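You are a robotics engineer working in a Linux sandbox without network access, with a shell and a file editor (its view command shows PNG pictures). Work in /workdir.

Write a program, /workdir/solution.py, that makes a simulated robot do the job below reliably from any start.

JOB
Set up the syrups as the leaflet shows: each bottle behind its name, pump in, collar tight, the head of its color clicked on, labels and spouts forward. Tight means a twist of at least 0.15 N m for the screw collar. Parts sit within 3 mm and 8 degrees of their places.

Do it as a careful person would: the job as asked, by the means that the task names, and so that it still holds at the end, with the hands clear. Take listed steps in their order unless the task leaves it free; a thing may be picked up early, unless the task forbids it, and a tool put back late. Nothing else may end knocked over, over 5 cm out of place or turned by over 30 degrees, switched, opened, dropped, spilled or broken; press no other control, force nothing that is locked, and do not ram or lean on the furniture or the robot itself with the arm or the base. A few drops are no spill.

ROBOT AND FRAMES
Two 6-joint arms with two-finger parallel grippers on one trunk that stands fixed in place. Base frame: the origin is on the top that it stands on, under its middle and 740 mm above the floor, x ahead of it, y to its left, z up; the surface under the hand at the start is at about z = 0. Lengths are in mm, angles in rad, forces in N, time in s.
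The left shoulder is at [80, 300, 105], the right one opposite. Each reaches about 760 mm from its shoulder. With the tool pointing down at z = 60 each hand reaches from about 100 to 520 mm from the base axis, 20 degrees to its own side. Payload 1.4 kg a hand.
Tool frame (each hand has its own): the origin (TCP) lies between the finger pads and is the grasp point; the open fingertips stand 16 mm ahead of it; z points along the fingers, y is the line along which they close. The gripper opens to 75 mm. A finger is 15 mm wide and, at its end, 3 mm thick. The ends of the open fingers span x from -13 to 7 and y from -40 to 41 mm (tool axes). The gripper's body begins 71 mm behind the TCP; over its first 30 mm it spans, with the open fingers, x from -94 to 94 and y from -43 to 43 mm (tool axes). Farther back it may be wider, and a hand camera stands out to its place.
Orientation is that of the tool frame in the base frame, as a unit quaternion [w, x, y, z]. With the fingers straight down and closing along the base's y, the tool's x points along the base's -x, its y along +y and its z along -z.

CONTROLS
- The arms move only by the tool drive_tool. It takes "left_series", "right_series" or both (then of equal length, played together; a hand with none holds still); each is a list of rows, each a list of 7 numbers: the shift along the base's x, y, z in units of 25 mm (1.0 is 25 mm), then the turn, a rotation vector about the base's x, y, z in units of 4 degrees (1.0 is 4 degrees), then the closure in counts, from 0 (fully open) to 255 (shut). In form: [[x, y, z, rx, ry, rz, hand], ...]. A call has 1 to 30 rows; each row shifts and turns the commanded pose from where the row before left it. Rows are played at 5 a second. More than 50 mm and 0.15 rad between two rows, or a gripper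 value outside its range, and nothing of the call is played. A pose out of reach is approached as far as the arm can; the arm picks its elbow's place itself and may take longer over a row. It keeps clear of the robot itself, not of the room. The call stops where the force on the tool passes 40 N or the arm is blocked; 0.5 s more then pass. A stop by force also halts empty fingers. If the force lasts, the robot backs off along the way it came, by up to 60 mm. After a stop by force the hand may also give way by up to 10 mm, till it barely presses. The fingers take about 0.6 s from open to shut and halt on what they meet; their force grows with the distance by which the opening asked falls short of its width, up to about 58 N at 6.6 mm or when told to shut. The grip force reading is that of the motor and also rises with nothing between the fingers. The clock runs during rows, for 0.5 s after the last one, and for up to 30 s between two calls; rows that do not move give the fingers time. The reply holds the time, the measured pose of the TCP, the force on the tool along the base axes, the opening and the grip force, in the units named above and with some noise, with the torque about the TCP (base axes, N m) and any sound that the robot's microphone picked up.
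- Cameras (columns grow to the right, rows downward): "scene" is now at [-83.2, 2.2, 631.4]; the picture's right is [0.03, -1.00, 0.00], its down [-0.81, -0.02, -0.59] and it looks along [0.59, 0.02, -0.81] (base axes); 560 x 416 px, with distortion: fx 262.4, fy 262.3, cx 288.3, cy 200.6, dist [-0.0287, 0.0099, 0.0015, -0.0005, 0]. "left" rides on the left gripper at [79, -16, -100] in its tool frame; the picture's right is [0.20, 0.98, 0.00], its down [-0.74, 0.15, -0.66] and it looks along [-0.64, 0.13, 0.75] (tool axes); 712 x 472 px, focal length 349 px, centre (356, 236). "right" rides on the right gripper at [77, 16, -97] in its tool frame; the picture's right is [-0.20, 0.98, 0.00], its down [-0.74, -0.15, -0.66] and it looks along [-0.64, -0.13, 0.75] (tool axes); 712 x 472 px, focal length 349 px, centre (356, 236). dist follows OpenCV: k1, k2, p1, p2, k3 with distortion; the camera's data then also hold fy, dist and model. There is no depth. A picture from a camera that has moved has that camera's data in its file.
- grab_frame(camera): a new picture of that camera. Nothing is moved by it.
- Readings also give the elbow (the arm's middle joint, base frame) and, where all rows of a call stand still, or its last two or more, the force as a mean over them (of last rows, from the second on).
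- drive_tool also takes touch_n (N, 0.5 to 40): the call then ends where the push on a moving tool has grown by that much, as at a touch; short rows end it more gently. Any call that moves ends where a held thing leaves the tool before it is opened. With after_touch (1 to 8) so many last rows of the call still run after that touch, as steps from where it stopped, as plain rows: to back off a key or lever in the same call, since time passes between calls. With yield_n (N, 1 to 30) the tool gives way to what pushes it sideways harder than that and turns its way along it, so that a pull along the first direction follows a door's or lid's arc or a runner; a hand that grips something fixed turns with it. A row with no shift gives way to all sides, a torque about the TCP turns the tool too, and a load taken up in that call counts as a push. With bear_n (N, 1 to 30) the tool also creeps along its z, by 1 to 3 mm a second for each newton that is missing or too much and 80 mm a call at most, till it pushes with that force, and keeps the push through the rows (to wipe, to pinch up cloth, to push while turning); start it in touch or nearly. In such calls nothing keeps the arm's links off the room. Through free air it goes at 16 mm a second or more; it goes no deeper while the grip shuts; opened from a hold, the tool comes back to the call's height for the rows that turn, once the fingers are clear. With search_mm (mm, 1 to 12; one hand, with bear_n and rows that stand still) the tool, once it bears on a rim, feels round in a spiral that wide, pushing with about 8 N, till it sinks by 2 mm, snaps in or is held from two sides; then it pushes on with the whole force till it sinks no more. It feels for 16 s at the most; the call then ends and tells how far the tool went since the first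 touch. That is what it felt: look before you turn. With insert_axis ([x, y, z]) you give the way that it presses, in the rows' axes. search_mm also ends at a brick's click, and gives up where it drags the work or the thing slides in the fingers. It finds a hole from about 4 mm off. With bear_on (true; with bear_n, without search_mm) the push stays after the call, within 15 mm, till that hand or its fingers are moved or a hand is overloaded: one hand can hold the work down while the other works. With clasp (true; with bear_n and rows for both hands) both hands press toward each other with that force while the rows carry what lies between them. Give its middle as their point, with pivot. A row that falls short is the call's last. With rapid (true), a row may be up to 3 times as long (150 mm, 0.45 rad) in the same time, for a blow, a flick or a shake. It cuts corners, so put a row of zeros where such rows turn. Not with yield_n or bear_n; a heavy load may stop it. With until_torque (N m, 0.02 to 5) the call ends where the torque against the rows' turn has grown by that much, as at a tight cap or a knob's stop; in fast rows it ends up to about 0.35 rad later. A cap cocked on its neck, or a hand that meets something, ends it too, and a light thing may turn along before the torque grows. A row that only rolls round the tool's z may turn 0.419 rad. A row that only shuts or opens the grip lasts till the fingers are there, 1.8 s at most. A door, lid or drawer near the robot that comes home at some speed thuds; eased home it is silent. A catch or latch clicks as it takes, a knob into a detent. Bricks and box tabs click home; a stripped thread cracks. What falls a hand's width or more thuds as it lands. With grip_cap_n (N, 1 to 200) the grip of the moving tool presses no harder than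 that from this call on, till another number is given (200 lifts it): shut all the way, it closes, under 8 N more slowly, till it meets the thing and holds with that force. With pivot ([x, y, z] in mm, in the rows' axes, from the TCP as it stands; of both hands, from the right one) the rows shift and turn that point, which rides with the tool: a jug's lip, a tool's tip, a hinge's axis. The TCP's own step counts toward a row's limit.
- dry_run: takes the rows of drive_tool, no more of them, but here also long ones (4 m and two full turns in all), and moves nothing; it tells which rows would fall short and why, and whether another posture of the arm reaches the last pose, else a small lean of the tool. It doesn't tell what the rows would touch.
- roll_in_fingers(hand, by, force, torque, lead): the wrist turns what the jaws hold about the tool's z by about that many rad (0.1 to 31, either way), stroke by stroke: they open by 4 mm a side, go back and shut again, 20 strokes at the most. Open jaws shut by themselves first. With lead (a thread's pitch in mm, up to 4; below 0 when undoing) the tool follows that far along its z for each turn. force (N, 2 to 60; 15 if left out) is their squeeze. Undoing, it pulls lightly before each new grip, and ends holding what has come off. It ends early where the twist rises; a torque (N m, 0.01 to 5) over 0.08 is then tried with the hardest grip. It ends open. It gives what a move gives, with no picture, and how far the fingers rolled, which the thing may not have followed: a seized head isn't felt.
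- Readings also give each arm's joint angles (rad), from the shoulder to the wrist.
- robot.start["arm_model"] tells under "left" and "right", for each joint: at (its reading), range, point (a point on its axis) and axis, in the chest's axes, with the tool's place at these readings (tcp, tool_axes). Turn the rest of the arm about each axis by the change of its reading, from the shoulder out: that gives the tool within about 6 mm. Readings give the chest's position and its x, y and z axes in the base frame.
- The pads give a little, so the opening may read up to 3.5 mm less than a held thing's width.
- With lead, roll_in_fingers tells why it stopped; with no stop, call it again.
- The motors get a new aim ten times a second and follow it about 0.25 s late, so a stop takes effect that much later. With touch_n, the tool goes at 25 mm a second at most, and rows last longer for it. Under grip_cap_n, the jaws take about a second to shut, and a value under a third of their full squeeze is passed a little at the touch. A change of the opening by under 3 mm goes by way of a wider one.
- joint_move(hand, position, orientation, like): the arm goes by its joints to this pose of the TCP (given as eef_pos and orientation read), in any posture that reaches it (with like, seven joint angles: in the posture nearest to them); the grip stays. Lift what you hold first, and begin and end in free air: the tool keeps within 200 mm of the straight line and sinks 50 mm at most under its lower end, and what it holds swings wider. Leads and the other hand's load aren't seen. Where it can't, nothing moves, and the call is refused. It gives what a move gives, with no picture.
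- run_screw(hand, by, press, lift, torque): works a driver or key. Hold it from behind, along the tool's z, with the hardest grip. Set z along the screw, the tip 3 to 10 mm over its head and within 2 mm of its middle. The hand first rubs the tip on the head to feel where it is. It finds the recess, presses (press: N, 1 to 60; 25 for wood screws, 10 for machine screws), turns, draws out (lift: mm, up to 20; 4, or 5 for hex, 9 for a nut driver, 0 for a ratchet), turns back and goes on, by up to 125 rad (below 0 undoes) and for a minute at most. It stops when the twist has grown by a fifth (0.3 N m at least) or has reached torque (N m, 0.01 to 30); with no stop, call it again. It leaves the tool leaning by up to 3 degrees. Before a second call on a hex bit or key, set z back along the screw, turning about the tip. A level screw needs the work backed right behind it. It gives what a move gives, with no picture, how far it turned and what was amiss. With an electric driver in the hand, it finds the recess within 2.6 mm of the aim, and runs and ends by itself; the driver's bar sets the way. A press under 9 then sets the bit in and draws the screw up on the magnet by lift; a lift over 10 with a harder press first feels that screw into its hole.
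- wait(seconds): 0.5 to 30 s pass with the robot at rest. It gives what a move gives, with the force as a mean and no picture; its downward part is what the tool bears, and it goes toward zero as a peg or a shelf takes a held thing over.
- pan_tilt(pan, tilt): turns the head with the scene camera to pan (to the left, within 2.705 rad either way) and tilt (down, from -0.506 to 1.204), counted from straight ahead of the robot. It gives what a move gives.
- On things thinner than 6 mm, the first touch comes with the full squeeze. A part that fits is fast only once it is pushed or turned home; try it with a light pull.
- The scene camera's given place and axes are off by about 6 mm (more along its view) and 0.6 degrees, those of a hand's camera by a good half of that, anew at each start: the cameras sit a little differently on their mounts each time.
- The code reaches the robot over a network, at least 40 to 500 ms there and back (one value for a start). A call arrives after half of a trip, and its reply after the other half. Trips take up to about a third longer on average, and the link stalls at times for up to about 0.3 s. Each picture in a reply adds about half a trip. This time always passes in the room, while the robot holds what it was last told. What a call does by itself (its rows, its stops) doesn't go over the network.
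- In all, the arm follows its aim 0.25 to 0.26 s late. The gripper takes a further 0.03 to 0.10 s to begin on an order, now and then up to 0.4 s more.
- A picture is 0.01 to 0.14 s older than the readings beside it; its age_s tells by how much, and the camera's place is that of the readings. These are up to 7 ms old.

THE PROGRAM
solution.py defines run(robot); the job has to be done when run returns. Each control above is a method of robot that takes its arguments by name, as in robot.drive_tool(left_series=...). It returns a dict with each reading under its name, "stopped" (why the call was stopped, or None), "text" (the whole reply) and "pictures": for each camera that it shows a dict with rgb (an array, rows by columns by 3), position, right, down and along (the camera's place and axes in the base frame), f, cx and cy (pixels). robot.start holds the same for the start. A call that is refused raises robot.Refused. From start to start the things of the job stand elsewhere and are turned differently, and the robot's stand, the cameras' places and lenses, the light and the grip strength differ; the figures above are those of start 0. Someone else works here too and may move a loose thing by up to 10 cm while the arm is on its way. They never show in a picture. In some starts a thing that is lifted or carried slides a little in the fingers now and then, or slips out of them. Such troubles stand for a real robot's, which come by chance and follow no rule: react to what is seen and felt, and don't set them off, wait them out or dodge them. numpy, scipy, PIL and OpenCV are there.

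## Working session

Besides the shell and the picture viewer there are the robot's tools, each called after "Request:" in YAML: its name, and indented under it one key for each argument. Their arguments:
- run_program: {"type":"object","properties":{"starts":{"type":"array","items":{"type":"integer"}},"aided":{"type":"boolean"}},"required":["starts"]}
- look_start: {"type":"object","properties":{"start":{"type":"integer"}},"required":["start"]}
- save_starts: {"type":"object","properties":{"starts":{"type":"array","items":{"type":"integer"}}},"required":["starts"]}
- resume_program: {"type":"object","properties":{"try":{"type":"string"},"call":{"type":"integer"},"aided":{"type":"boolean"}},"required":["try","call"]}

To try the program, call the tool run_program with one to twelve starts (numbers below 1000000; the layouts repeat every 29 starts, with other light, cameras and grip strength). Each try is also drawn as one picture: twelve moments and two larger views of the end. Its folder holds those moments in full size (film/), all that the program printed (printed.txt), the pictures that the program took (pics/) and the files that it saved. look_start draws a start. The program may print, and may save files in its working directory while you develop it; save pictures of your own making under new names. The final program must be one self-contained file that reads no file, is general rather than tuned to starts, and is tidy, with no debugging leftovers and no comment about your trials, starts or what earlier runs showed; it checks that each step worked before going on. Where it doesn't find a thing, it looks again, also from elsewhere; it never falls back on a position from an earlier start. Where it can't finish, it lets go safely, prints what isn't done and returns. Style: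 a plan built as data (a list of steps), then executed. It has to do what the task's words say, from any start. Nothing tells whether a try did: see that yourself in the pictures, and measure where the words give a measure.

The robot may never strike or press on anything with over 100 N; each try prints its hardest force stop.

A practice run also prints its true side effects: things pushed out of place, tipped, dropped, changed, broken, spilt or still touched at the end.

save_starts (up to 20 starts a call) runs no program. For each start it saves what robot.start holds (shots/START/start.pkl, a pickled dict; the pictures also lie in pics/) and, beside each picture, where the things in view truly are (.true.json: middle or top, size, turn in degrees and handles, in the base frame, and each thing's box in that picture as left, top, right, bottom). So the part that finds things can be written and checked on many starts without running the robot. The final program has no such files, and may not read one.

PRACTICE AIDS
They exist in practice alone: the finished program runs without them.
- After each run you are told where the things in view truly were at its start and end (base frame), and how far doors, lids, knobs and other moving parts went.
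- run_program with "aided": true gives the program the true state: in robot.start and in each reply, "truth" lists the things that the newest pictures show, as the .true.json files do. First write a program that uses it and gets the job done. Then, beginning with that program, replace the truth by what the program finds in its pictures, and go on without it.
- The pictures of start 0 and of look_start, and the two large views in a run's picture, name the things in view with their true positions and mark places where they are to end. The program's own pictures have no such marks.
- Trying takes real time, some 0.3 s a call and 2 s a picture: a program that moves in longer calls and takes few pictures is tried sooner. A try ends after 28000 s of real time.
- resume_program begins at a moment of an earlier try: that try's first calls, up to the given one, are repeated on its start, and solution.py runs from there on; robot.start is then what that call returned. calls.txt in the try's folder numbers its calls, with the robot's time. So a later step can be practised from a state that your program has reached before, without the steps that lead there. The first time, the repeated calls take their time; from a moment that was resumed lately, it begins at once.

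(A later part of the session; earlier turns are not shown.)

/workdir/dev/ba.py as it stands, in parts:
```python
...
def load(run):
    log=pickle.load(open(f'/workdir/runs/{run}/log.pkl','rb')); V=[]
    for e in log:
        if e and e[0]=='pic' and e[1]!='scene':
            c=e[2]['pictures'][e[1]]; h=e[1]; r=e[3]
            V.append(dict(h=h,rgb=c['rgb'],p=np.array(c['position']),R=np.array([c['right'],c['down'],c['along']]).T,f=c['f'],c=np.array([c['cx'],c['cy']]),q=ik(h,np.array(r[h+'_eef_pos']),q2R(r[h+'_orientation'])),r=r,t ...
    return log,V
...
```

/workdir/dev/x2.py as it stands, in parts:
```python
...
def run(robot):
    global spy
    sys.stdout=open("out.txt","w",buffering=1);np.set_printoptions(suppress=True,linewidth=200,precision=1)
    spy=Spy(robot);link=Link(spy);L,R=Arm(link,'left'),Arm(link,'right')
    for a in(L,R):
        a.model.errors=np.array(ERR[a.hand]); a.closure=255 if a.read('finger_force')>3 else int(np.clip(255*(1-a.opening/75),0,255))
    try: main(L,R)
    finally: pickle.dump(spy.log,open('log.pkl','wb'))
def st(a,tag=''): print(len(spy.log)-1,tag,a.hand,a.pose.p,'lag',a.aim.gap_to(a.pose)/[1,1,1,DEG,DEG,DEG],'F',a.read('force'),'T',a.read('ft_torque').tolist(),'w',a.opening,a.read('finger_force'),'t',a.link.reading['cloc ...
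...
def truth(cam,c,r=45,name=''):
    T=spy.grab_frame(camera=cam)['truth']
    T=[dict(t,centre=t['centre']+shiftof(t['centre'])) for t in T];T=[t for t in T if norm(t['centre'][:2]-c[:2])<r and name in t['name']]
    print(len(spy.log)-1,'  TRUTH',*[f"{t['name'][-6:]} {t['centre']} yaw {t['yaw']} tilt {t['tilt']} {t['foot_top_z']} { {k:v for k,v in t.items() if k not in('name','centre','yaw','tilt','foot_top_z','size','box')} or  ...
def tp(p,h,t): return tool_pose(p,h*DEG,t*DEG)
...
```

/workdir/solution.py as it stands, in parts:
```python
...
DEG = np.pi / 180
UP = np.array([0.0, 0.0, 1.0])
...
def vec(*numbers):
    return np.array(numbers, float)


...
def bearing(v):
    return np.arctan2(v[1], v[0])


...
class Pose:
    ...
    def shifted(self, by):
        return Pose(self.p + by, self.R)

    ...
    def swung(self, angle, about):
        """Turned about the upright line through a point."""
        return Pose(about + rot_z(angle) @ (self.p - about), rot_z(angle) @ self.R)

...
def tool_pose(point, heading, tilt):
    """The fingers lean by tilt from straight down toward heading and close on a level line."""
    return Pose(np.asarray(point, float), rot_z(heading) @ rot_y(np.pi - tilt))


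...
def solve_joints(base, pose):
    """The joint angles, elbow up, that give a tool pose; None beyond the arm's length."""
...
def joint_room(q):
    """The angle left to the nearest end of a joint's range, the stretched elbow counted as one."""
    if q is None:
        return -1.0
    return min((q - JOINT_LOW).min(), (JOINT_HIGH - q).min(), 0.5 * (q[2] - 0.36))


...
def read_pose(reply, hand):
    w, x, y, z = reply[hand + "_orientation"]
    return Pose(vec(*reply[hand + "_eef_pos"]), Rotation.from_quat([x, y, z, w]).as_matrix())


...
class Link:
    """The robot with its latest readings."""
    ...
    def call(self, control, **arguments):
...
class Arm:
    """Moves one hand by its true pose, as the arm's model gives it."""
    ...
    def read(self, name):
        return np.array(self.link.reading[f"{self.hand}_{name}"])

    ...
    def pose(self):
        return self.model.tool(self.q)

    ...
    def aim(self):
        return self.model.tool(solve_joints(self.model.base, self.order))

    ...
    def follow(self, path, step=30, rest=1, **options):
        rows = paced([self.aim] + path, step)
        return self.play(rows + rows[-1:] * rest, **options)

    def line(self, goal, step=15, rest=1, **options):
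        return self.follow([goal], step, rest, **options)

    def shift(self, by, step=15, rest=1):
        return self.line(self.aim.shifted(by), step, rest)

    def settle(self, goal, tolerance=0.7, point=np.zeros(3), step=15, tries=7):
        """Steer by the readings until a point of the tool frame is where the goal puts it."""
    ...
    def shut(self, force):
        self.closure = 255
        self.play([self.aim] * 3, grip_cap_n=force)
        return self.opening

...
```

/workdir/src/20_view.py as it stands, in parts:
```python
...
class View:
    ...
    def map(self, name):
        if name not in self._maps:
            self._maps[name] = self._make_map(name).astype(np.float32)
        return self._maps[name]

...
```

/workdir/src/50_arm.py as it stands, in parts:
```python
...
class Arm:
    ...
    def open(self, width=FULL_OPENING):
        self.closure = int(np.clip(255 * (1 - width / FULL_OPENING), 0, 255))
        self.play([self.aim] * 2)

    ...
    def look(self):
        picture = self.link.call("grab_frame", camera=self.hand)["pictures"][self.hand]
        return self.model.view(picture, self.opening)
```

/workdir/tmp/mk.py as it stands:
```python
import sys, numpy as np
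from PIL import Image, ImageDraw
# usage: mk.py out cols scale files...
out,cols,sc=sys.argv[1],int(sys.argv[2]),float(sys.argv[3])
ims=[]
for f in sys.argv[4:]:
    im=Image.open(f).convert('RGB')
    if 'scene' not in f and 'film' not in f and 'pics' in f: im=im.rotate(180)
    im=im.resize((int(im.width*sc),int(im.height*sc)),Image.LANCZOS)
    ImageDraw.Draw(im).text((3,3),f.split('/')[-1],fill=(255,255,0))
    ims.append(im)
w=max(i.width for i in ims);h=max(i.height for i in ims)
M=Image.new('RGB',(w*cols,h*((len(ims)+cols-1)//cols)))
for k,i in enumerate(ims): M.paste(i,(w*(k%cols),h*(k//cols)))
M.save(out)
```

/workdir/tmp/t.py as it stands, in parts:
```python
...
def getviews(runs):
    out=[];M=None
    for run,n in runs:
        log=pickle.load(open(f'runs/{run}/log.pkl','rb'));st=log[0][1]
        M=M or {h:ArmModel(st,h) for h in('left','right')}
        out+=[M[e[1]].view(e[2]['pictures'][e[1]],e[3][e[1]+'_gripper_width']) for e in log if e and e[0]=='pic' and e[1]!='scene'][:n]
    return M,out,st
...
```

```bash
cd /workdir; d=$(ls -d runs/* | tail -1); echo $d; cut -c1-300 $d/out.txt
```

```text
runs/009_start0
5   TRUTH bottle [322.3 259.1  78. ] yaw 129.0 tilt 0 [0.0, 155.0] ;
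10  left [323.8 258.9 143.8] lag [-0.6  0.3 -0.2  0.4 -0.2  0.1] F [-1.4  1.4  2.8] T [0.06, 0.14, 0.02] w 26.4 34.3 t 20.3
12   TRUTH bottle [318.3 260.1 134. ] yaw 125.0 tilt 1 [55.0, 212.0] ;
[-0.4 -0.  -0.4]
16   TRUTH bottle [325.9 -20.1 130. ] yaw 85.0 tilt 1 [52.0, 208.0] ; p rack [316.6  16.9  22. ] yaw -90.0 tilt 0 [0.0, 44.0] ;
17   TRUTH bottle [325.9 -20.1 130. ] yaw 85.0 tilt 1 [51.0, 208.0] ;
18  left [326.6 -24.1 186.5] lag [-4.3  6.1 -5.6  1.6  1.2  0.5] F [ 3.2 -2.1  1. ] T [0.07, 0.07, 0.06] w 26.4 34.4 t 31.5
19  left [328.1 -24.7 176.5] lag [-2.8  5.4 -6.5  1.5  1.2  0.4] F [ 4.2 -5.1 -0.1] T [0.05, 0.07, 0.08] w 26.4 34.2 t 32.9
20  left [327.8 -24.4 167.7] lag [-3.   5.7 -6.3  1.4  1.2  0.5] F [ 5.5 -6.5  0.8] T [0.05, 0.01, 0.04] w 26.4 34.2 t 34.2
21  left [327.7 -24.1 160.5] lag [-3.1  6.  -4.5  1.3  0.9  0.5] F [ 3.2 -3.8  4.7] T [0.22, 0.14, 0.1] w 26.4 34.3 t 35.6
22  left [330.  -27.6 160.7] lag [-0.7  2.5 -1.2  0.3  0.2  0.3] F [ 2.2 -3.1  4.5] T [0.18, 0.12, 0.06] w 26.3 34.0 t 36.8
23  left [331.2 -30.7 160.6] lag [ 0.5 -0.7  1.7 -0.4 -0.4  0.3] F [ 2.8 -3.1  5.5] T [0.14, 0.14, 0.03] w 26.3 33.5 t 38.0
24  left [331.9 -31.7 160.1] lag [ 1.2 -1.7  4.2 -0.7 -0.6  0.2] F [ 1.4 -0.6  8.2] T [0.15, 0.15, 0.05] w 26.2 32.6 t 39.2
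25   TRUTH bottle [328.9 -27.1  95. ] yaw 87.0 tilt 5 [15.0, 175.0] ;
28   TRUTH bottle [325.9 -23.1  94. ] yaw 89.0 tilt 0 [16.0, 171.0] ; p rack [316.6  16.9  22. ] yaw -90.0 tilt 0 [0.0, 44.0] ;
32   TRUTH p pump [ 469.1 -245.5   94. ] yaw -61.0 tilt 0 [9.0, 179.0] ; p pump [ 494.4 -288.4   94. ] yaw -61.0 tilt 0 [9.0, 179.0] ; p pump [ 518.6 -332.3   94. ] yaw -61.0 tilt 0 [9.0, 179.0] ; p pump [ 543.9 -375.2   94. ] yaw -61.0 tilt 0 [9.0, 179.0] ;
38  right [ 470.8 -244.7  152.7] lag [ 0.2 -0.2  0.  -0.1 -0.1  0.6] F [1.5 0.  0.5] T [-0.01, 0.05, 0.03] w 12.5 29.2 t 60.9
39   TRUTH p pump [ 468.1 -246.5   94. ] yaw -62.0 tilt 1 [9.0, 179.0] ;
41   TRUTH p pump [ 468.1 -245.5  235. ] yaw -62.0 tilt 1 [150.0, 320.0] ;
[-0.2  0.2 -0.8]
45   TRUTH p pump [320.9 -25.2 264. ] yaw -42.0 tilt 2 [179.0, 350.0] ; bottle [325.9 -23.1  94. ] yaw 89.0 tilt 0 [16.0, 171.0] ;
46   TRUTH p pump [320.9 -25.2 264. ] yaw -42.0 tilt 2 [179.0, 350.0] ; bottle [325.9 -23.1  94. ] yaw 89.0 tilt 0 [16.0, 171.0] ;
47  right [339.3 -12.  301.9] lag [12.6 13.2 21.5  4.7 -4.6 -0.2] F [3.6 3.4 9.8] T [-0.08, 0.11, 0.03] w 12.6 29.0 t 73.5
48   TRUTH p pump [321.9 -25.2 250. ] yaw -42.0 tilt 22 [165.0, 334.0] ; bottle [316.9 -29.2  96. ] yaw 90.0 tilt 10 [14.0, 179.0] ;
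49  right [343.8  -7.7 297.7] lag [17.1 17.5 27.4  6.  -5.9 -0.4] F [3.5 3.7 9.4] T [-0.11, 0.12, 0.02] w 12.6 28.9 t 75.5
50  right [346.2  -5.  293.9] lag [19.5 20.2 33.6  7.2 -6.9 -0.4] F [ 4.6  4.2 11.1] T [-0.09, 0.16, 0.02] w 12.5 29.5 t 77.2
51  right [348.3  -2.1 286.5] lag [21.6 23.1 36.2  8.3 -7.5 -0.6] F [ 4.5  5.2 10.5] T [0.01, 0.08, -0.11] w 12.5 28.4 t 78.7
52  right [337.8  -6.7 261.2] lag [11.1 18.6 20.9  7.1 -2.7 -1.3] F [3.8 5.9 6. ] T [0.24, 0.2, -0.34] w 13.5 33.5 t 80.3
53  right [327.8 -22.2 231.6] lag [ 1.2  3.1  1.2  1.  -0.1 -0.1] F [2.6 2.8 2.7] T [0.1, 0.0, -0.01] w 12.2 27.9 t 82.4
54  right [324.4 -25.8 217.5] lag [-2.2 -0.5 -2.8 -0.2  0.8 -0.1] F [2.3 2.4 3. ] T [-0.06, 0.12, 0.03] w 12.2 27.4 t 84.0
55  right [324.3 -26.5 207.3] lag [-2.3 -1.2 -3.  -0.2  0.8 -0.1] F [3.5 2.7 2.6] T [-0.03, 0.1, 0.0] w 12.2 27.1 t 85.6
56  right [324.  -25.6 197.6] lag [-2.6 -0.3 -2.6 -0.2  0.7  0. ] F [3.3 2.6 2.7] T [-0.02, 0.14, -0.01] w 11.9 27.1 t 87.2
57  right [323.9 -25.4 194.7] lag [-2.7 -0.1 -2.5 -0.2  0.7  0. ] F [3.8 3.3 2.9] T [-0.01, 0.11, 0.01] w 11.9 27.6 t 88.3
58  right [323.6 -25.9 191.6] lag [-3.  -0.5 -2.6 -0.2  0.7  0. ] F [3.2 3.  3.2] T [-0.04, 0.1, 0.02] w 11.9 27.3 t 89.5
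59  right [324.3 -25.3 190.9] lag [-2.2  0.  -0.3  0.1  0.4 -0. ] F [2.1 1.5 4.3] T [-0.03, 0.13, 0.01] w 11.9 27.6 t 90.7
60  right [325.5 -23.8 190.8] lag [-1.1  1.6  2.6  0.7 -0.1 -0.1] F [2.5 1.7 6.1] T [-0.08, 0.13, 0.0] w 12.2 27.5 t 92.0
61   TRUTH bottle [326.9 -22.1  94. ] yaw 89.0 tilt 1 [16.0, 172.0] ; p rack [316.6  16.9  22. ] yaw -90.0 tilt 0 [0.0, 44.0] ;
   # 62 ['heard: thud']
64   TRUTH bottle [325.9 -23.1  94. ] yaw 89.0 tilt 0 [16.0, 171.0] ; p rack [316.6  16.9  22. ] yaw -90.0 tilt 0 [0.0, 44.0] ;
65   TRUTH bottle [325.9 -23.1  94. ] yaw 89.0 tilt 0 [16.0, 171.0] ;
68   TRUTH collar [ 196.3 -104.    10. ] yaw -122.0 tilt 0 [0.0, 20.0] ;
72   TRUTH p pump [ 205.5 -126.    10. ] yaw -76.0 tilt 85 [-12.0, 31.0] ; collar [ 196.3 -104.    10. ] yaw -122.0 tilt 0 [0.0, 20.0] ;
73  right [ 198.3 -104.1   19.4] lag [ 0.5 -1.2 -0.4 -0.3  0.1  0.2] F [-1.3 -2.8  1. ] T [-0.04, -0.02, 0.02] w 39.6 27.5 t 113.4
74   TRUTH p pump [ 203.4 -123.    10. ] yaw -52.0 tilt 86 [-14.0, 34.0] ; collar [ 197.3 -101.    10. ] yaw -120.0 tilt 1 [0.0, 21.0] ;
76   TRUTH p pump [ 203.4 -123.   225. ] yaw -51.0 tilt 86 [202.0, 249.0] ; collar [ 197.3 -101.   226. ] yaw -120.0 tilt 1 [215.0, 236.0] ;
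[-0.6 -0.1 -0.2]
81   TRUTH p pump [331.  -42.1 231. ] yaw -52.0 tilt 86 [206.0, 255.0] ; bottle [325.9 -23.1  94. ] yaw 89.0 tilt 0 [16.0, 171.0] ; collar [324.8 -19.1 231. ] yaw -121.0 tilt 1 [221.0, 242.0] ;
82   TRUTH p pump [331.  -42.1 231. ] yaw -52.0 tilt 86 [206.0, 255.0] ; bottle [325.9 -23.1  94. ] yaw 89.0 tilt 0 [16.0, 171.0] ; collar [324.8 -19.1 231. ] yaw -121.0 tilt 1 [221.0, 242.0] ;
```

```bash
cd /workdir; d=runs/009_start0/pics; python3 tmp/mk.py tmp/a.png 2 1 $d/016*g $d/017*g $d/045*g $d/046*g $d/081*g $d/082*g
```

```text
Traceback (most recent call last):
  File "/workdir/tmp/mk.py", line 7, in <module>
    im=Image.open(f).convert('RGB')
       ~~~~~~~~~~^^^
FileNotFoundError: [Errno 2] No such file or directory: 'runs/009_start0/pics/016*g'
```

View /workdir/tmp/a.png

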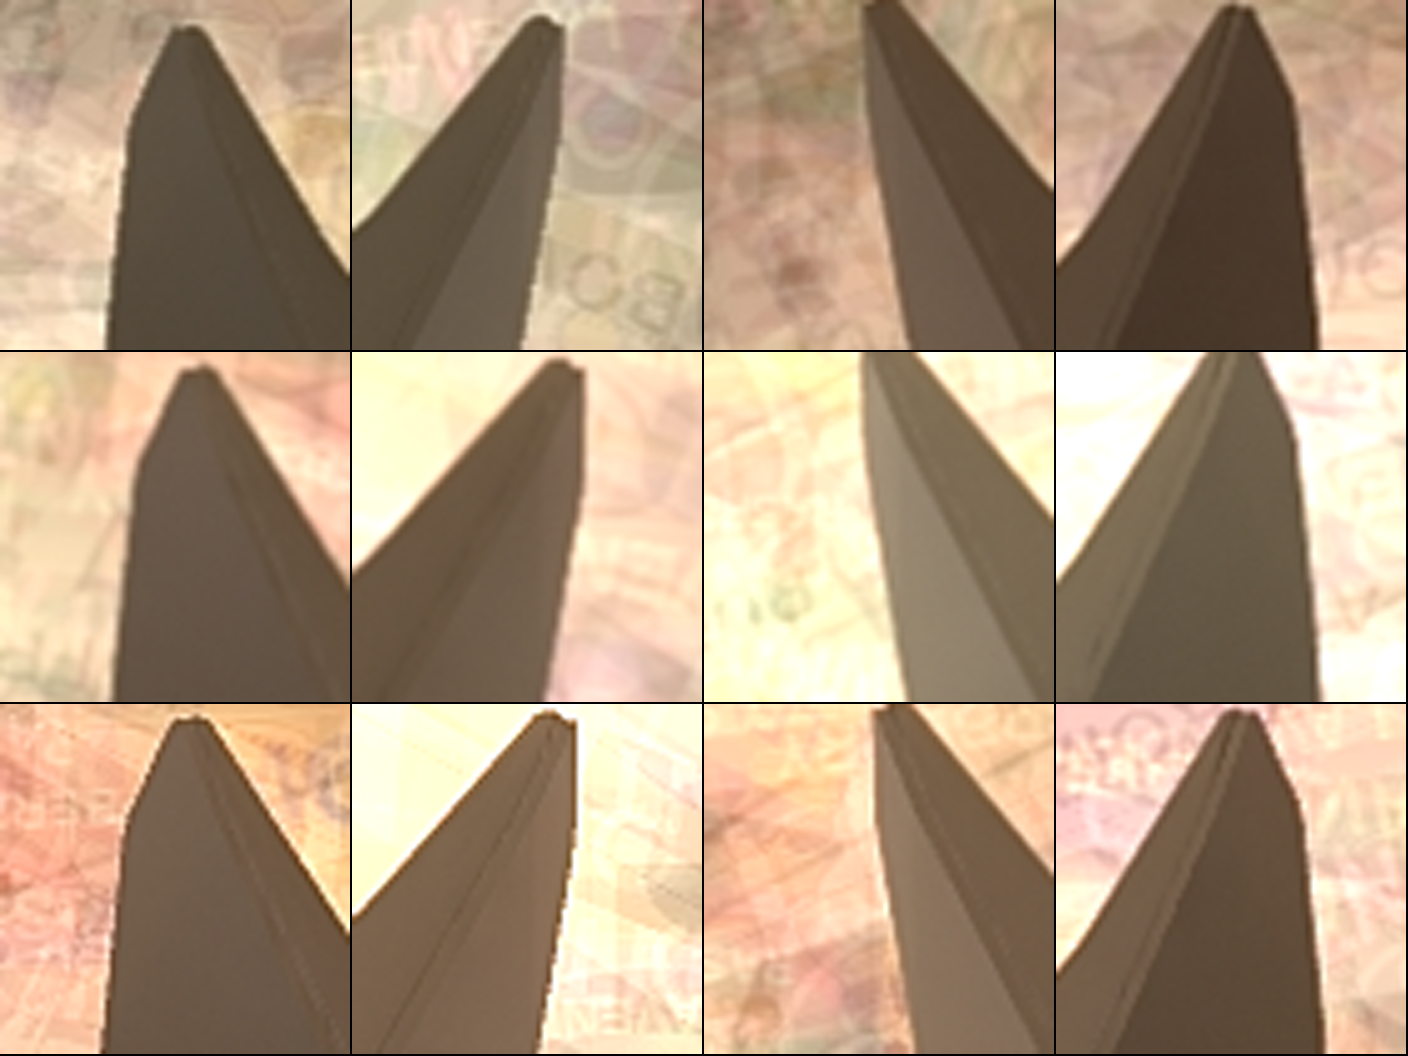

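```bash
cd /workdir; cat > dev/pv.py <<'E'
import sys,pickle,glob,os,cv2,numpy as np
# pv.py run cols scale idx...
if os.path.exists('/workdir/tmp/a.png'): os.remove('/workdir/tmp/a.png')
log=pickle.load(open(glob.glob(f'/workdir/runs/{sys.argv[1]}*')[0]+'/log.pkl','rb'));cols=int(sys.argv[2]);S=float(sys.argv[3]);ims=[]
for i in map(int,sys.argv[4:]):
    for c,p in log[i][2]['pictures'].items():
        im=(255*np.clip(p['rgb']*1.3/255,0,1)**.8).astype(np.uint8)
        im=cv2.resize(im if c=='scene' else im[::-1,::-1].copy(),(int(712*S),int(472*S)),interpolation=cv2.INTER_AREA if S<1 else cv2.INTER_CUBIC);cv2.putText(im,f'{i} {c}',(3,14),0,.5,(255,255,0));ims.append(im)
while len(ims)%cols: ims.append(ims[0]*0)
cv2.imwrite('/workdir/tmp/a.png',np.vstack([np.hstack(ims[k:k+cols]) for k in range(0,len(ims),cols)])[...,::-1])
E
python3 dev/pv.py 009 2 1 16 17 45 46 81 82; sed -n 40,50p runs/009_start0/calls.txt | cut -c1-150
```

```text
40 64.7 s drive_tool
41 64.9 s grab_frame
42 68.3 s drive_tool
43 69.5 s drive_tool
44 70.7 s drive_tool
45 71.0 s grab_frame
46 71.5 s grab_frame
47 73.5 s drive_tool
48 73.8 s grab_frame
49 75.5 s drive_tool
50 77.2 s drive_tool
```

View /workdir/tmp/a.png

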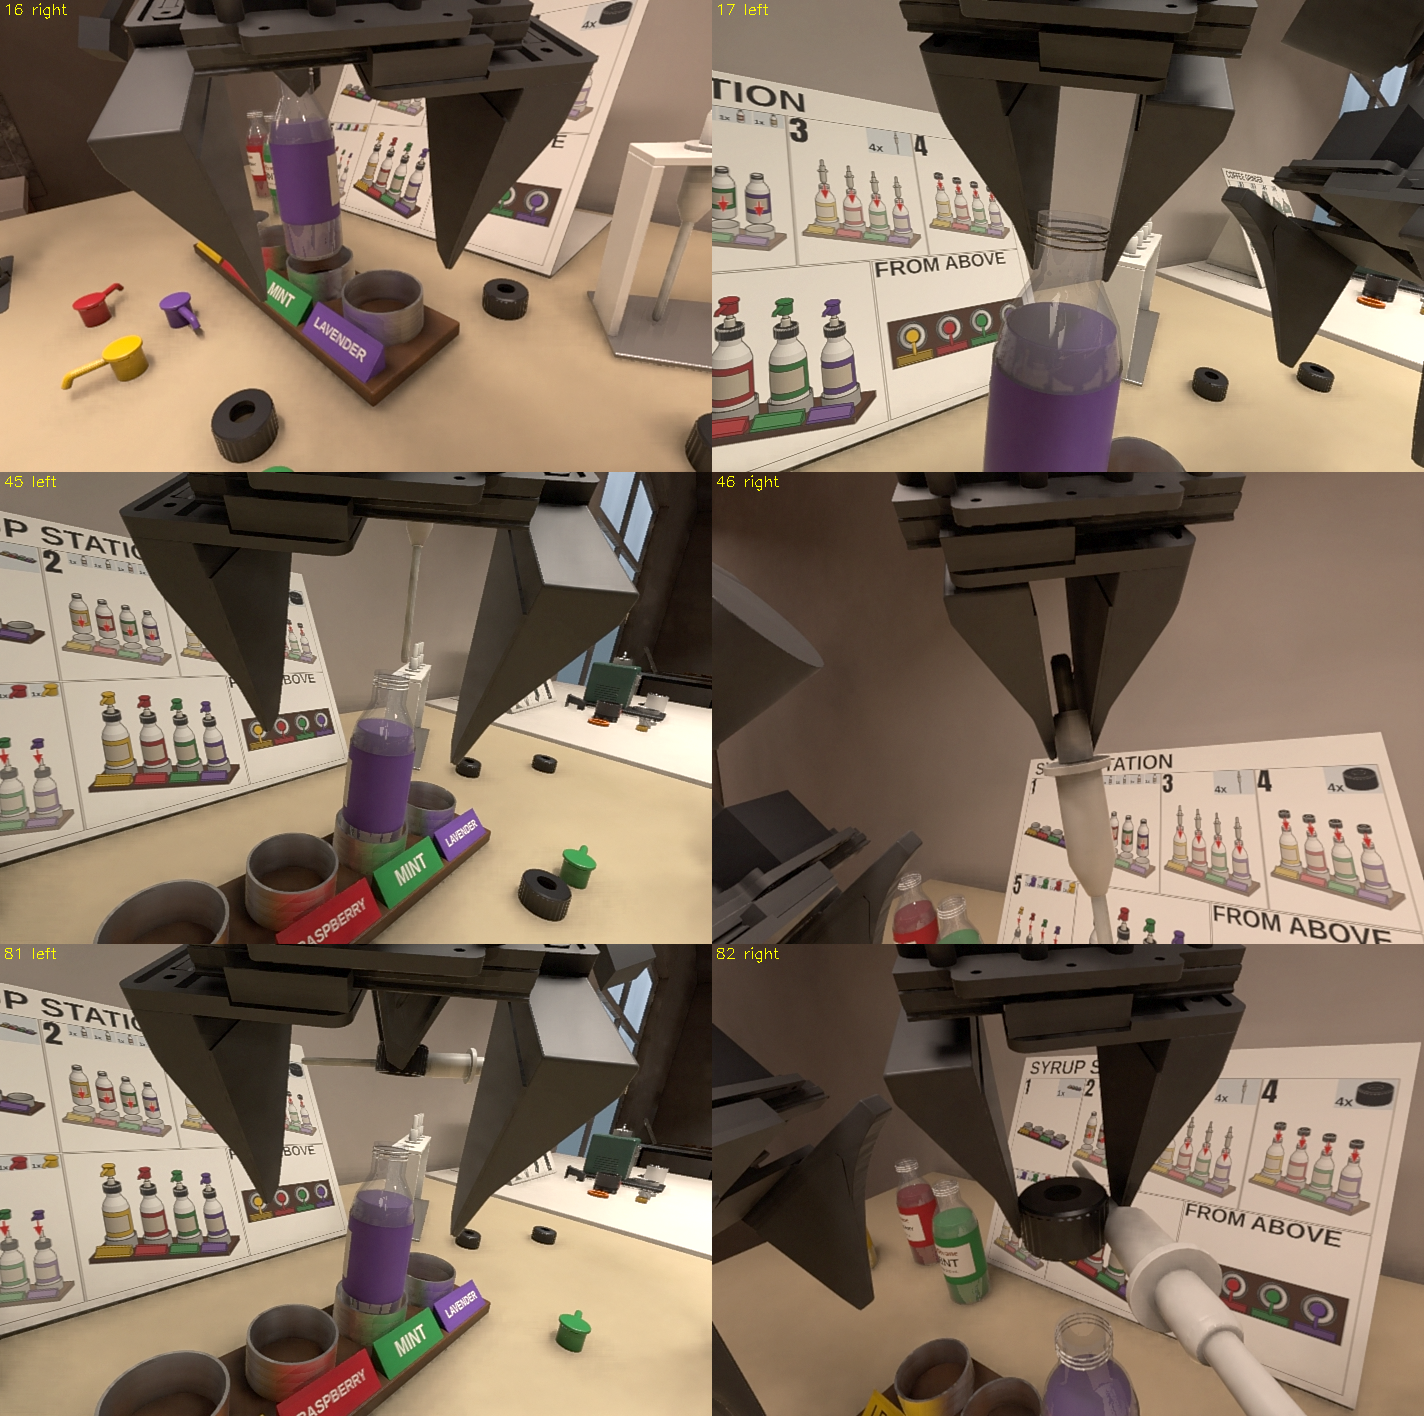

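```bash
cd /workdir; cat > dev/e6.py <<'E'
def main(L,R):
    b=vec(325.9,-23.1,94)
    R.shift(vec(7,3,0));st(R);truth('left',b)
    R.shift(-20*UP);st(R);truth('left',b)
    if R.pose.p[2]>305: return
    R.shift(vec(-3,-1,-50));st(R)
    for i in range(5): R.shift(vec(-.6,-.3,-10));st(R)
    for i in range(4): R.shift(-3*UP);st(R)
    truth('left',b)
    if R.pose.p[2]>200: return
    R.open(45);R.shift(50*UP);truth('right',b);truth('left',b)
    R.open(60);R.follow([tp((250,-110,230),40,35),tp((208,-106,60),45,25)]);c=truth('right',vec(208,-106),100,'collar')[0]['centre']
    R.settle(tp((*c[:2],50),45,25),2);R.settle(tp((*c[:2],20),45,25));truth('right',c);R.shut(30);st(R);truth('right',c)
    R.shift(215*UP,30);truth('right',c)
    print(R.settle(tp((*b[:2],240),45,25)));truth('left',b);c=truth('right',b,45,'collar')[0]['centre']
    off=(b-c)*(1,1,0)+R.pose.p*(1,1,0)
    for z in(228,218): print(R.settle(tp(off+z*UP,45,25)));st(R);truth('right',b)
    for i in range(12): R.shift(-4*UP);st(R)
    truth('left',b);truth('right',b)
E
cat src/*.py dev/x2.py dev/e6.py > solution.py
```

```text
(no output)
```

Request:
resume_program:
  try: "009_start0"
  call: 46
  aided: true

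```text
start 0: the program crashed; ended at 72 s after 0 calls; force stops 0; side effects: syr pump0 is still touched; picture: runs/010_start0/film.png
truly, at the start (base frame, mm): lemon syrup bottle middle [402.0, 411.0, 78.0], turned -87.0 degrees; syrup pump middle [476.0, -253.0, 94.0], turned -61.0 degrees; raspberry syrup bottle middle [473.0, 334.0, 78.0], turned -112.0 degrees; syrup pump middle [501.0, -296.0, 94.0], turned -61.0 degrees; mint syrup bottle middle [447.0, 219.0, 78.0], turned -87.0 degrees; syrup pump middle [525.0, -340.0, 94.0], turned -61.0 degrees; lavender syrup bottle middle [332.0, 252.0, 78.0], turned 129.0 degrees; syrup pump middle [550.0, -383.0, 94.0], turned -61.0 degrees; screw collar middle [215.0, -112.0, 10.0], turned -125.0 degrees; pump head middle [160.0, 4.0, 12.0], turned -93.0 degrees; screw collar middle [429.0, -160.0, 10.0], turned -122.0 degrees; pump head middle [173.0, 114.0, 12.0], turned 135.0 degrees; screw collar middle [380.0, -304.0, 10.0], turned -56.0 degrees; pump head middle [205.0, -181.0, 12.0], turned 3.0 degrees; screw collar middle [313.0, -440.0, 10.0], turned -109.0 degrees; pump head middle [223.0, 26.0, 12.0], turned 6.0 degrees
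truly, at the end (base frame, mm): lemon syrup bottle middle [402.0, 411.0, 78.0], turned -87.0 degrees; syrup pump middle [329.0, -32.0, 264.0], turned -42.0 degrees; raspberry syrup bottle middle [473.0, 334.0, 78.0], turned -112.0 degrees; syrup pump middle [501.0, -296.0, 94.0], turned -61.0 degrees; mint syrup bottle middle [447.0, 219.0, 78.0], turned -87.0 degrees; syrup pump middle [526.0, -340.0, 94.0], turned -61.0 degrees; lavender syrup bottle middle [334.0, -30.0, 94.0], turned 89.0 degrees; syrup pump middle [550.0, -383.0, 94.0], turned -61.0 degrees; screw collar middle [215.0, -112.0, 10.0], turned -125.0 degrees; pump head middle [160.0, 4.0, 12.0], turned -93.0 degrees; screw collar middle [429.0, -160.0, 10.0], turned -122.0 degrees; pump head middle [173.0, 114.0, 12.0], turned 135.0 degrees; screw collar middle [380.0, -304.0, 10.0], turned -56.0 degrees; pump head middle [205.0, -181.0, 12.0], turned 3.0 degrees; screw collar middle [313.0, -440.0, 10.0], turned -109.0 degrees; pump head middle [223.0, 26.0, 12.0], turned 6.0 degrees
Traceback (most recent call last):
  File "solution.py", line 840, in run
    spy=Spy(robot);link=Link(spy);L,R=Arm(link,'left'),Arm(link,'right')
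                                      ~~~^^^^^^^^^^^^^
  File "solution.py", line 752, in __init__
    self.model = ArmModel(link.reading, hand)
                 ~~~~~~~~^^^^^^^^^^^^^^^^^^^^
  File "solution.py", line 506, in __init__
    self.given_mount = read_pose(start, hand).inverse() @ read_camera(start["pictures"][hand])
                                                                      ~~~~~~~~~~~~~~~~~^^^^^^
KeyError: 'left'
```

```bash
cd /workdir; d=$(ls -d runs/* | tail -1); echo $d; cut -c1-260 $d/out.txt
```

```text
runs/010_start0
```

```bash
cd /workdir; python3 - <<'E'
import pickle,numpy as np
st=pickle.load(open('runs/009_start0/log.pkl','rb'))[0][2]
d={k:v for k,v in st.items() if k not in('text','truth','pictures')}
d['pictures']={c:{k:(v.tolist() if hasattr(v,'tolist') else v) for k,v in p.items() if k!='rgb'} for c,p in st['pictures'].items()}
s=open('dev/x2.py').read()
s=s.replace("link=Link(spy);L,R=Arm(link,'left'),Arm(link,'right')","link=Link(spy);link.reading=START0;L,R=Arm(link,'left'),Arm(link,'right');link.call('wait',seconds=.5)").replace("a.model.errors=np","a.order=read_pose(link.reading,a.hand);a.model.errors=np")
open('dev/x2.py','w').write(s+'START0='+repr(d)+'\n')
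E
cat src/*.py dev/x2.py dev/e6.py > solution.py
```

```text
(no output)
```

Request:
resume_program:
  try: "009_start0"
  call: 46
  aided: true

```text
start 0: the program crashed; ended at 102 s after 23 calls; force stops 0; side effects: none; picture: runs/011_start0/film.png
truly, at the start (base frame, mm): lemon syrup bottle middle [402.0, 411.0, 78.0], turned -87.0 degrees; syrup pump middle [476.0, -253.0, 94.0], turned -61.0 degrees; raspberry syrup bottle middle [473.0, 334.0, 78.0], turned -112.0 degrees; syrup pump middle [501.0, -296.0, 94.0], turned -61.0 degrees; mint syrup bottle middle [447.0, 219.0, 78.0], turned -87.0 degrees; syrup pump middle [525.0, -340.0, 94.0], turned -61.0 degrees; lavender syrup bottle middle [332.0, 252.0, 78.0], turned 129.0 degrees; syrup pump middle [550.0, -383.0, 94.0], turned -61.0 degrees; screw collar middle [215.0, -112.0, 10.0], turned -125.0 degrees; pump head middle [160.0, 4.0, 12.0], turned -93.0 degrees; screw collar middle [429.0, -160.0, 10.0], turned -122.0 degrees; pump head middle [173.0, 114.0, 12.0], turned 135.0 degrees; screw collar middle [380.0, -304.0, 10.0], turned -56.0 degrees; pump head middle [205.0, -181.0, 12.0], turned 3.0 degrees; screw collar middle [313.0, -440.0, 10.0], turned -109.0 degrees; pump head middle [223.0, 26.0, 12.0], turned 6.0 degrees
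truly, at the end (base frame, mm): lemon syrup bottle middle [402.0, 411.0, 78.0], turned -87.0 degrees; syrup pump middle [333.0, -30.0, 130.0], turned -38.0 degrees; raspberry syrup bottle middle [473.0, 334.0, 78.0], turned -112.0 degrees; syrup pump middle [501.0, -296.0, 94.0], turned -61.0 degrees; mint syrup bottle middle [447.0, 219.0, 78.0], turned -87.0 degrees; syrup pump middle [526.0, -340.0, 94.0], turned -61.0 degrees; lavender syrup bottle middle [333.0, -30.0, 94.0], turned 89.0 degrees; syrup pump middle [550.0, -383.0, 94.0], turned -61.0 degrees; screw collar middle [142.0, -44.0, 10.0], turned -111.0 degrees; pump head middle [160.0, 4.0, 12.0], turned -93.0 degrees; screw collar middle [429.0, -160.0, 10.0], turned -122.0 degrees; pump head middle [173.0, 114.0, 12.0], turned 135.0 degrees; screw collar middle [380.0, -304.0, 10.0], turned -56.0 degrees; pump head middle [205.0, -181.0, 12.0], turned 3.0 degrees; screw collar middle [313.0, -440.0, 10.0], turned -109.0 degrees; pump head middle [223.0, 26.0, 12.0], turned 6.0 degrees
Traceback (most recent call last):
  File "solution.py", line 843, in run
    try: main(L,R)
         ~~~~^^^^^
  File "solution.py", line 865, in main
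    R.open(60);R.follow([tp((250,-110,230),40,35),tp((208,-106,60),45,25)]);c=truth('right',vec(208,-106),100,'collar')[0]['centre']
                                                                              ~~~~~~~~~~~~~~~~~~~~~~~~~~~~~~~~~~~~~~~~~^^^
IndexError: list index out of range
```

```bash
cd /workdir; d=$(ls -d runs/* | tail -1); echo $d; cut -c1-260 $d/out.txt
```

```text
runs/011_start0
2  right [333.6 -21.9 321.8] lag [ 0.4 -1.7 -0.7  0.   0.2 -0.5] F [-4.1 -2.8 -6.7] T [0.03, -0.07, -0.09] w 12.5 29.0 t 74.2
3   TRUTH p pump [328.9 -24.1 264. ] yaw -42.0 tilt 2 [178.0, 349.0] ; bottle [325.9 -23.1  94. ] yaw 89.0 tilt 0 [16.0, 171.0] ;
4  right [332.4 -23.1 297.9] lag [-0.8 -2.9 -4.6 -0.8  1.2 -0.5] F [3.5 3.3 4.1] T [-0.08, 0.04, -0.09] w 12.5 28.8 t 76.4
5   TRUTH p pump [326.9 -26.1 239. ] yaw -42.0 tilt 3 [154.0, 325.0] ; bottle [325.9 -23.1  94. ] yaw 89.0 tilt 0 [16.0, 171.0] ;
6  right [329.1 -24.2 247.7] lag [-1.  -3.  -4.8 -0.8  1.3 -0.2] F [2.8 4.  4.2] T [-0.06, 0.09, -0.02] w 12.5 29.2 t 79.1
7  right [328.4 -24.4 237.4] lag [-1.1 -2.9 -5.1 -0.9  1.2 -0.1] F [3.  3.9 4.9] T [-0.07, 0.11, -0.01] w 12.5 29.1 t 80.7
8  right [328.5 -24.8 228.9] lag [-0.4 -3.  -3.6 -0.6  1.  -0.2] F [3.5 3.5 3.8] T [-0.03, 0.05, -0.01] w 12.5 28.5 t 82.2
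9  right [329.  -24.  218.8] lag [ 0.7 -1.9 -3.7 -0.6  1.  -0.2] F [2.7 3.2 3.6] T [-0.07, 0.03, -0.04] w 12.5 29.1 t 83.8
10  right [327.2 -24.  208.9] lag [-0.5 -1.6 -3.6 -0.5  0.9  0. ] F [3.9 3.2 3.1] T [-0.02, 0.07, 0.0] w 12.5 29.1 t 85.4
11  right [326.8 -23.5 199.3] lag [-0.3 -0.7 -3.1 -0.4  0.8  0.1] F [3.3 4.2 4. ] T [-0.07, 0.06, 0.04] w 12.5 28.5 t 87.0
12  right [326.5 -24.  196.9] lag [-0.6 -1.2 -2.5 -0.4  0.8  0.1] F [4.  3.8 2.8] T [-0.07, 0.05, 0.03] w 12.5 29.4 t 88.2
13  right [326.8 -24.  193.9] lag [-0.3 -1.3 -2.5 -0.4  0.8  0.1] F [2.2 2.7 3.1] T [-0.04, 0.07, 0.0] w 12.5 28.7 t 89.4
14  right [326.2 -24.1 190.4] lag [-0.9 -1.3 -3.  -0.4  0.8  0.2] F [3.6 4.  3.4] T [-0.04, 0.03, 0.01] w 12.5 28.6 t 90.5
15  right [327.  -23.3 189.1] lag [-0.  -0.5 -1.4 -0.2  0.6  0.1] F [3.6 2.6 3.2] T [-0.06, 0.06, -0.01] w 12.5 29.0 t 92.0
16   TRUTH p pump [323.9 -26.1 131. ] yaw -42.0 tilt 2 [45.0, 216.0] ; bottle [324.9 -24.1  94. ] yaw 89.0 tilt 0 [16.0, 171.0] ;
19   TRUTH p pump [324.9 -23.1 130. ] yaw -38.0 tilt 0 [45.0, 215.0] ; bottle [324.9 -23.1  94. ] yaw 89.0 tilt 0 [16.0, 171.0] ;
20   TRUTH p pump [324.9 -23.1 130. ] yaw -38.0 tilt 0 [45.0, 215.0] ; bottle [324.9 -23.1  94. ] yaw 89.0 tilt 0 [16.0, 171.0] ;
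23   TRUTH
```

```bash
cd /workdir; tail -2 runs/011_start0/calls.txt; cat > dev/e6.py <<'E'
def main(L,R):
    b=vec(324.9,-23.1,94)
    R.line(tp((180,-60,70),85,20));c=truth('right',vec(134,-38),100,'collar')[0]['centre']
    R.settle(tp((*c[:2],50),85,25),2);R.settle(tp((*c[:2],20),85,25));truth('right',c);R.shut(30);st(R);truth('right',c)
    R.shift(vec(0,0,40));R.shift(vec(100,-30,180),30)
    print(R.settle(tp((*b[:2],240),45,25)));truth('left',b);c=truth('right',b,45,'collar')[0]['centre']
    off=(b-c)*(1,1,0)+R.pose.p*(1,1,0)
    for z in(228,218): print(R.settle(tp(off+z*UP,45,25)));st(R);truth('right',b)
    for i in range(13): R.shift(-4*UP);st(R)
    truth('left',b);truth('right',b)
E
cat src/*.py dev/x2.py dev/e6.py > solution.py
```

```text
68 101.5 s drive_tool
69 101.8 s grab_frame
```

Request:
resume_program:
  try: "011_start0"
  call: 69
  aided: true

```text
start 0: the program ran to its end; ended at 151 s after 39 calls; force stops 0; side effects: syr collar0 is still touched; picture: runs/012_start0/film.png
truly, at the start (base frame, mm): lemon syrup bottle middle [402.0, 411.0, 78.0], turned -87.0 degrees; syrup pump middle [476.0, -253.0, 94.0], turned -61.0 degrees; raspberry syrup bottle middle [473.0, 334.0, 78.0], turned -112.0 degrees; syrup pump middle [501.0, -296.0, 94.0], turned -61.0 degrees; mint syrup bottle middle [447.0, 219.0, 78.0], turned -87.0 degrees; syrup pump middle [525.0, -340.0, 94.0], turned -61.0 degrees; lavender syrup bottle middle [332.0, 252.0, 78.0], turned 129.0 degrees; syrup pump middle [550.0, -383.0, 94.0], turned -61.0 degrees; screw collar middle [215.0, -112.0, 10.0], turned -125.0 degrees; pump head middle [160.0, 4.0, 12.0], turned -93.0 degrees; screw collar middle [429.0, -160.0, 10.0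], turned -122.0 degrees; pump head middle [173.0, 114.0, 12.0], turned 135.0 degrees; screw collar middle [380.0, -304.0, 10.0], turned -56.0 degrees; pump head middle [205.0, -181.0, 12.0], turned 3.0 degrees; screw collar middle [313.0, -440.0, 10.0], turned -109.0 degrees; pump head middle [223.0, 26.0, 12.0], turned 6.0 degrees
truly, at the end (base frame, mm): lemon syrup bottle middle [402.0, 411.0, 78.0], turned -87.0 degrees; syrup pump middle [340.0, -25.0, 131.0], turned -38.0 degrees; raspberry syrup bottle middle [473.0, 334.0, 78.0], turned -112.0 degrees; syrup pump middle [501.0, -296.0, 94.0], turned -61.0 degrees; mint syrup bottle middle [447.0, 219.0, 78.0], turned -87.0 degrees; syrup pump middle [526.0, -340.0, 94.0], turned -61.0 degrees; lavender syrup bottle middle [337.0, -27.0, 95.0], turned 89.0 degrees; syrup pump middle [550.0, -383.0, 94.0], turned -61.0 degrees; screw collar middle [341.0, -23.0, 175.0], turned -151.0 degrees; pump head middle [160.0, 4.0, 12.0], turned -93.0 degrees; pump head middle [173.0, 114.0, 12.0], turned 135.0 degrees; screw collar middle [380.0, -304.0, 10.0], turned -56.0 degrees; pump head middle [205.0, -181.0, 12.0], turned 3.0 degrees; screw collar middle [313.0, -440.0, 10.0], turned -109.0 degrees; pump head middle [223.0, 26.0, 12.0], turned 6.0 degrees; pump rack middle [325.0, 10.0, 22.0], turned -90.0 degrees
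```

```bash
cd /workdir; d=$(ls -d runs/* | tail -1); echo $d; cut -c1-260 $d/out.txt; tail -1 $d/calls.txt
```

```text
runs/012_start0
3   TRUTH collar [134.  -38.3  10. ] yaw -111.0 tilt 0 [0.0, 20.0] ;
8   TRUTH collar [134.  -38.3  10. ] yaw -111.0 tilt 0 [0.0, 20.0] ;
9  right [135.6 -38.   19.2] lag [ 2.1  1.3  0.8  0.1  0.5 -0.1] F [0.7 3.2 4.5] T [-0.18, -0.02, 0.05] w 34.1 28.5 t 115.9
10   TRUTH collar [135.9 -37.3  10. ] yaw -110.0 tilt 0 [0.0, 20.0] ;
[-0.1  0.4 -0.1]
17   TRUTH p pump [324.9 -23.1 130. ] yaw -38.0 tilt 0 [45.0, 215.0] ; bottle [324.9 -23.1  94. ] yaw 89.0 tilt 0 [16.0, 171.0] ; collar [323.9 -23.1 232. ] yaw -149.0 tilt 1 [222.0, 242.0] ;
18   TRUTH collar [323.9 -23.1 232. ] yaw -149.0 tilt 1 [222.0, 242.0] ;
[-0.6 -0.1  0.2]
21  right [326.5 -23.4 227.8] lag [ 0.9 -0.1 -1.5 -0.2  0.4 -0.2] F [4.4 4.2 4. ] T [-0.09, 0.05, 0.02] w 34.1 28.5 t 132.3
22   TRUTH p pump [324.9 -23.1 130. ] yaw -38.0 tilt 0 [45.0, 215.0] ; bottle [324.9 -23.1  94. ] yaw 89.0 tilt 0 [16.0, 171.0] ; collar [326.9 -24.1 219. ] yaw -151.0 tilt 0 [209.0, 229.0] ;
[-0.2 -0.4 -0.6]
23  right [326.2 -23.1 218.6] lag [ 1.1  0.4 -0.9 -0.4  0.4 -0.5] F [5.1 5.4 4.4] T [-0.07, 0.05, 0.04] w 34.1 28.3 t 134.1
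24   TRUTH p pump [324.9 -23.1 130. ] yaw -38.0 tilt 0 [45.0, 215.0] ; bottle [324.9 -23.1  94. ] yaw 89.0 tilt 0 [16.0, 171.0] ; collar [326.9 -24.1 210. ] yaw -150.0 tilt 0 [199.0, 220.0] ;
25  right [326.5 -23.6 214.3] lag [ 1.4 -0.2 -1.2 -0.4  0.3 -0.6] F [4.8 4.7 4.5] T [-0.09, 0.03, 0.01] w 34.1 28.6 t 135.7
26  right [326.4 -23.5 210.4] lag [ 1.3 -0.  -1.1 -0.4  0.3 -0.6] F [3.7 3.8 3.3] T [-0.13, 0.06, -0.01] w 34.1 28.5 t 136.8
27  right [325.9 -22.8 205.8] lag [ 0.9  0.7 -1.6 -0.4  0.2 -0.4] F [5.7 4.3 4.3] T [-0.08, 0.01, 0.02] w 34.1 28.7 t 138.1
28  right [325.7 -23.6 202.2] lag [ 0.7 -0.1 -1.3 -0.4  0.2 -0.4] F [4.7 4.8 3.7] T [-0.12, 0.02, 0.01] w 34.1 28.8 t 139.2
29  right [325.9 -23.3 198.5] lag [ 1.   0.2 -1.  -0.4  0.2 -0.4] F [5.2 4.3 4.2] T [-0.09, 0.03, 0.04] w 34.1 28.9 t 140.5
30  right [326.4 -22.8 194.7] lag [ 1.4  0.8 -0.7 -0.2  0.2 -0.4] F [4.6 3.6 4. ] T [-0.12, 0.04, 0.0] w 34.1 28.2 t 141.6
31  right [326.5 -23.1 189.4] lag [ 1.6  0.5 -2.  -0.4  0.3 -0.6] F [4.7 4.8 4.6] T [-0.09, 0.03, 0.02] w 34.1 28.6 t 142.8
32  right [325.4 -23.1 185.5] lag [ 0.5  0.4 -1.9 -0.3  0.4 -0.5] F [4.7 5.2 3.5] T [-0.05, 0.01, 0.01] w 34.1 28.4 t 144.0
33  right [325.  -23.3 182.6] lag [ 0.1  0.3 -0.8 -0.2  0.4 -0.3] F [4.1 4.1 5.1] T [-0.02, 0.07, 0.01] w 34.1 28.6 t 145.2
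34  right [324.2 -23.3 181.7] lag [-0.7  0.3  2.3 -0.   0.3 -0.4] F [ 3.   1.8 10. ] T [-0.22, 0.3, 0.02] w 34.1 28.6 t 146.3
35  right [324.7 -23.4 180.8] lag [-0.2  0.2  5.3  0.4 -0.3 -0.5] F [ 1.8  0.7 13.9] T [-0.22, 0.32, 0.02] w 34.1 29.2 t 147.5
36  right [326.9 -21.7 180.5] lag [ 2.   1.9  9.   1.1 -0.9 -0.4] F [-1.  -0.4 16.8] T [-0.33, 0.28, 0.01] w 34.1 28.8 t 148.7
37  right [331.1 -17.  180.2] lag [ 6.2  6.6 12.7  2.6 -2.2 -0.3] F [-1.9 -1.4 16.7] T [-0.32, 0.25, 0.04] w 34.1 29.5 t 149.9
38   TRUTH p pump [330.8 -19.1 131. ] yaw -38.0 tilt 3 [45.0, 217.0] ; bottle [328.9 -20.1  95. ] yaw 89.0 tilt 3 [15.0, 174.0] ; collar [331.8 -17.1 175. ] yaw -150.0 tilt 3 [164.0, 186.0] ;
39   TRUTH p pump [331.8 -18.1 131. ] yaw -38.0 tilt 4 [45.0, 217.0] ; bottle [328.9 -20.1  95. ] yaw 89.0 tilt 4 [15.0, 175.0] ; collar [332.8 -16.1 175. ] yaw -151.0 tilt 4 [164.0, 187.0] ;
108 150.6 s grab_frame
```

```bash
cd /workdir; cat >> dev/x2.py <<'E'
def arc(a,ang,about,dz=0,**k):
    p=a.aim;n=int(abs(ang)/5)+1
    a.follow([p.swung(ang*DEG*t,about).shifted(dz*t*UP) for t in np.linspace(0,1,n+1)[1:]],**k)
E
cat > dev/e6.py <<'E'
def main(L,R):
    b=vec(324.9,-23.1,94)
    st(R)
    for i in range(2): arc(R,-20,b);st(R);truth('left',b,15)
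    R.open(48);truth('left',b,15)
    z=181
    for k in range(9):
        R.line(tp((*b[:2],z),45,35)) if k==0 else None
        arc(R,(100*DEG-bearing(R.aim.R[:,2]))/DEG,b);R.settle(tp((*b[:2],z),100,35),1);R.shut(15);st(R,'shut')
        for i in range(3): arc(R,-35,b,-.3);st(R)
        R.open(48);T=truth('left',b,15);z=[t for t in T if 'collar' in t['name']][0]['centre'][2]+7
E
cat src/*.py dev/x2.py dev/e6.py > solution.py; python3 - <<'E'
exec(open('/workdir/dev/tools.py').read())
for r in (300,350,400,450,500,550):
  print(r,[(t,max([h for h in range(0,180,2) if all(joint_room(solve_joints(vec(0,0,105),tool_pose((r,0,178),k*DEG,t*DEG)))>4*DEG for k in range(0,h+1,4))] or [0])) for t in (15,25,35,45,55,65)])
E
```

```text
300 [(15, 70), (25, 74), (35, 74), (45, 74), (55, 70), (65, 70)]
350 [(15, 62), (25, 70), (35, 74), (45, 74), (55, 74), (65, 70)]
400 [(15, 38), (25, 62), (35, 70), (45, 74), (55, 74), (65, 74)]
450 [(15, 0), (25, 50), (35, 62), (45, 70), (55, 70), (65, 70)]
500 [(15, 0), (25, 0), (35, 46), (45, 62), (55, 66), (65, 70)]
550 [(15, 0), (25, 0), (35, 0), (45, 42), (55, 54), (65, 62)]
```

Request:
resume_program:
  try: "012_start0"
  call: 102
  aided: true

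```text
start 0: the program ran to its end; ended at 312 s after 77 calls; force stops 0; side effects: syr collar0 is still touched; picture: runs/013_start0/film.png
truly, at the start (base frame, mm): lemon syrup bottle middle [402.0, 411.0, 78.0], turned -87.0 degrees; syrup pump middle [476.0, -253.0, 94.0], turned -61.0 degrees; raspberry syrup bottle middle [473.0, 334.0, 78.0], turned -112.0 degrees; syrup pump middle [501.0, -296.0, 94.0], turned -61.0 degrees; mint syrup bottle middle [447.0, 219.0, 78.0], turned -87.0 degrees; syrup pump middle [525.0, -340.0, 94.0], turned -61.0 degrees; lavender syrup bottle middle [332.0, 252.0, 78.0], turned 129.0 degrees; syrup pump middle [550.0, -383.0, 94.0], turned -61.0 degrees; screw collar middle [215.0, -112.0, 10.0], turned -125.0 degrees; pump head middle [160.0, 4.0, 12.0], turned -93.0 degrees; screw collar middle [429.0, -160.0, 10.0], turned -122.0 degrees; pump head middle [173.0, 114.0, 12.0], turned 135.0 degrees; screw collar middle [380.0, -304.0, 10.0], turned -56.0 degrees; pump head middle [205.0, -181.0, 12.0], turned 3.0 degrees; screw collar middle [313.0, -440.0, 10.0], turned -109.0 degrees; pump head middle [223.0, 26.0, 12.0], turned 6.0 degrees
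truly, at the end (base frame, mm): lemon syrup bottle middle [402.0, 411.0, 78.0], turned -87.0 degrees; syrup pump middle [333.0, -30.0, 130.0], turned 104.0 degrees; raspberry syrup bottle middle [473.0, 334.0, 78.0], turned -112.0 degrees; syrup pump middle [501.0, -296.0, 94.0], turned -61.0 degrees; mint syrup bottle middle [447.0, 219.0, 78.0], turned -87.0 degrees; syrup pump middle [526.0, -340.0, 94.0], turned -61.0 degrees; lavender syrup bottle middle [333.0, -30.0, 94.0], turned -127.0 degrees; syrup pump middle [550.0, -383.0, 94.0], turned -61.0 degrees; screw collar middle [333.0, -30.0, 168.0], turned -31.0 degrees; pump head middle [160.0, 4.0, 12.0], turned -93.0 degrees; screw collar middle [429.0, -160.0, 10.0], turned -122.0 degrees; pump head middle [173.0, 114.0, 12.0], turned 135.0 degrees; screw collar middle [380.0, -304.0, 10.0], turned -56.0 degrees; pump head middle [205.0, -181.0, 12.0], turned 3.0 degrees; screw collar middle [313.0, -440.0, 10.0], turned -109.0 degrees; pump head middle [223.0, 26.0, 12.0], turned 6.0 degrees
```

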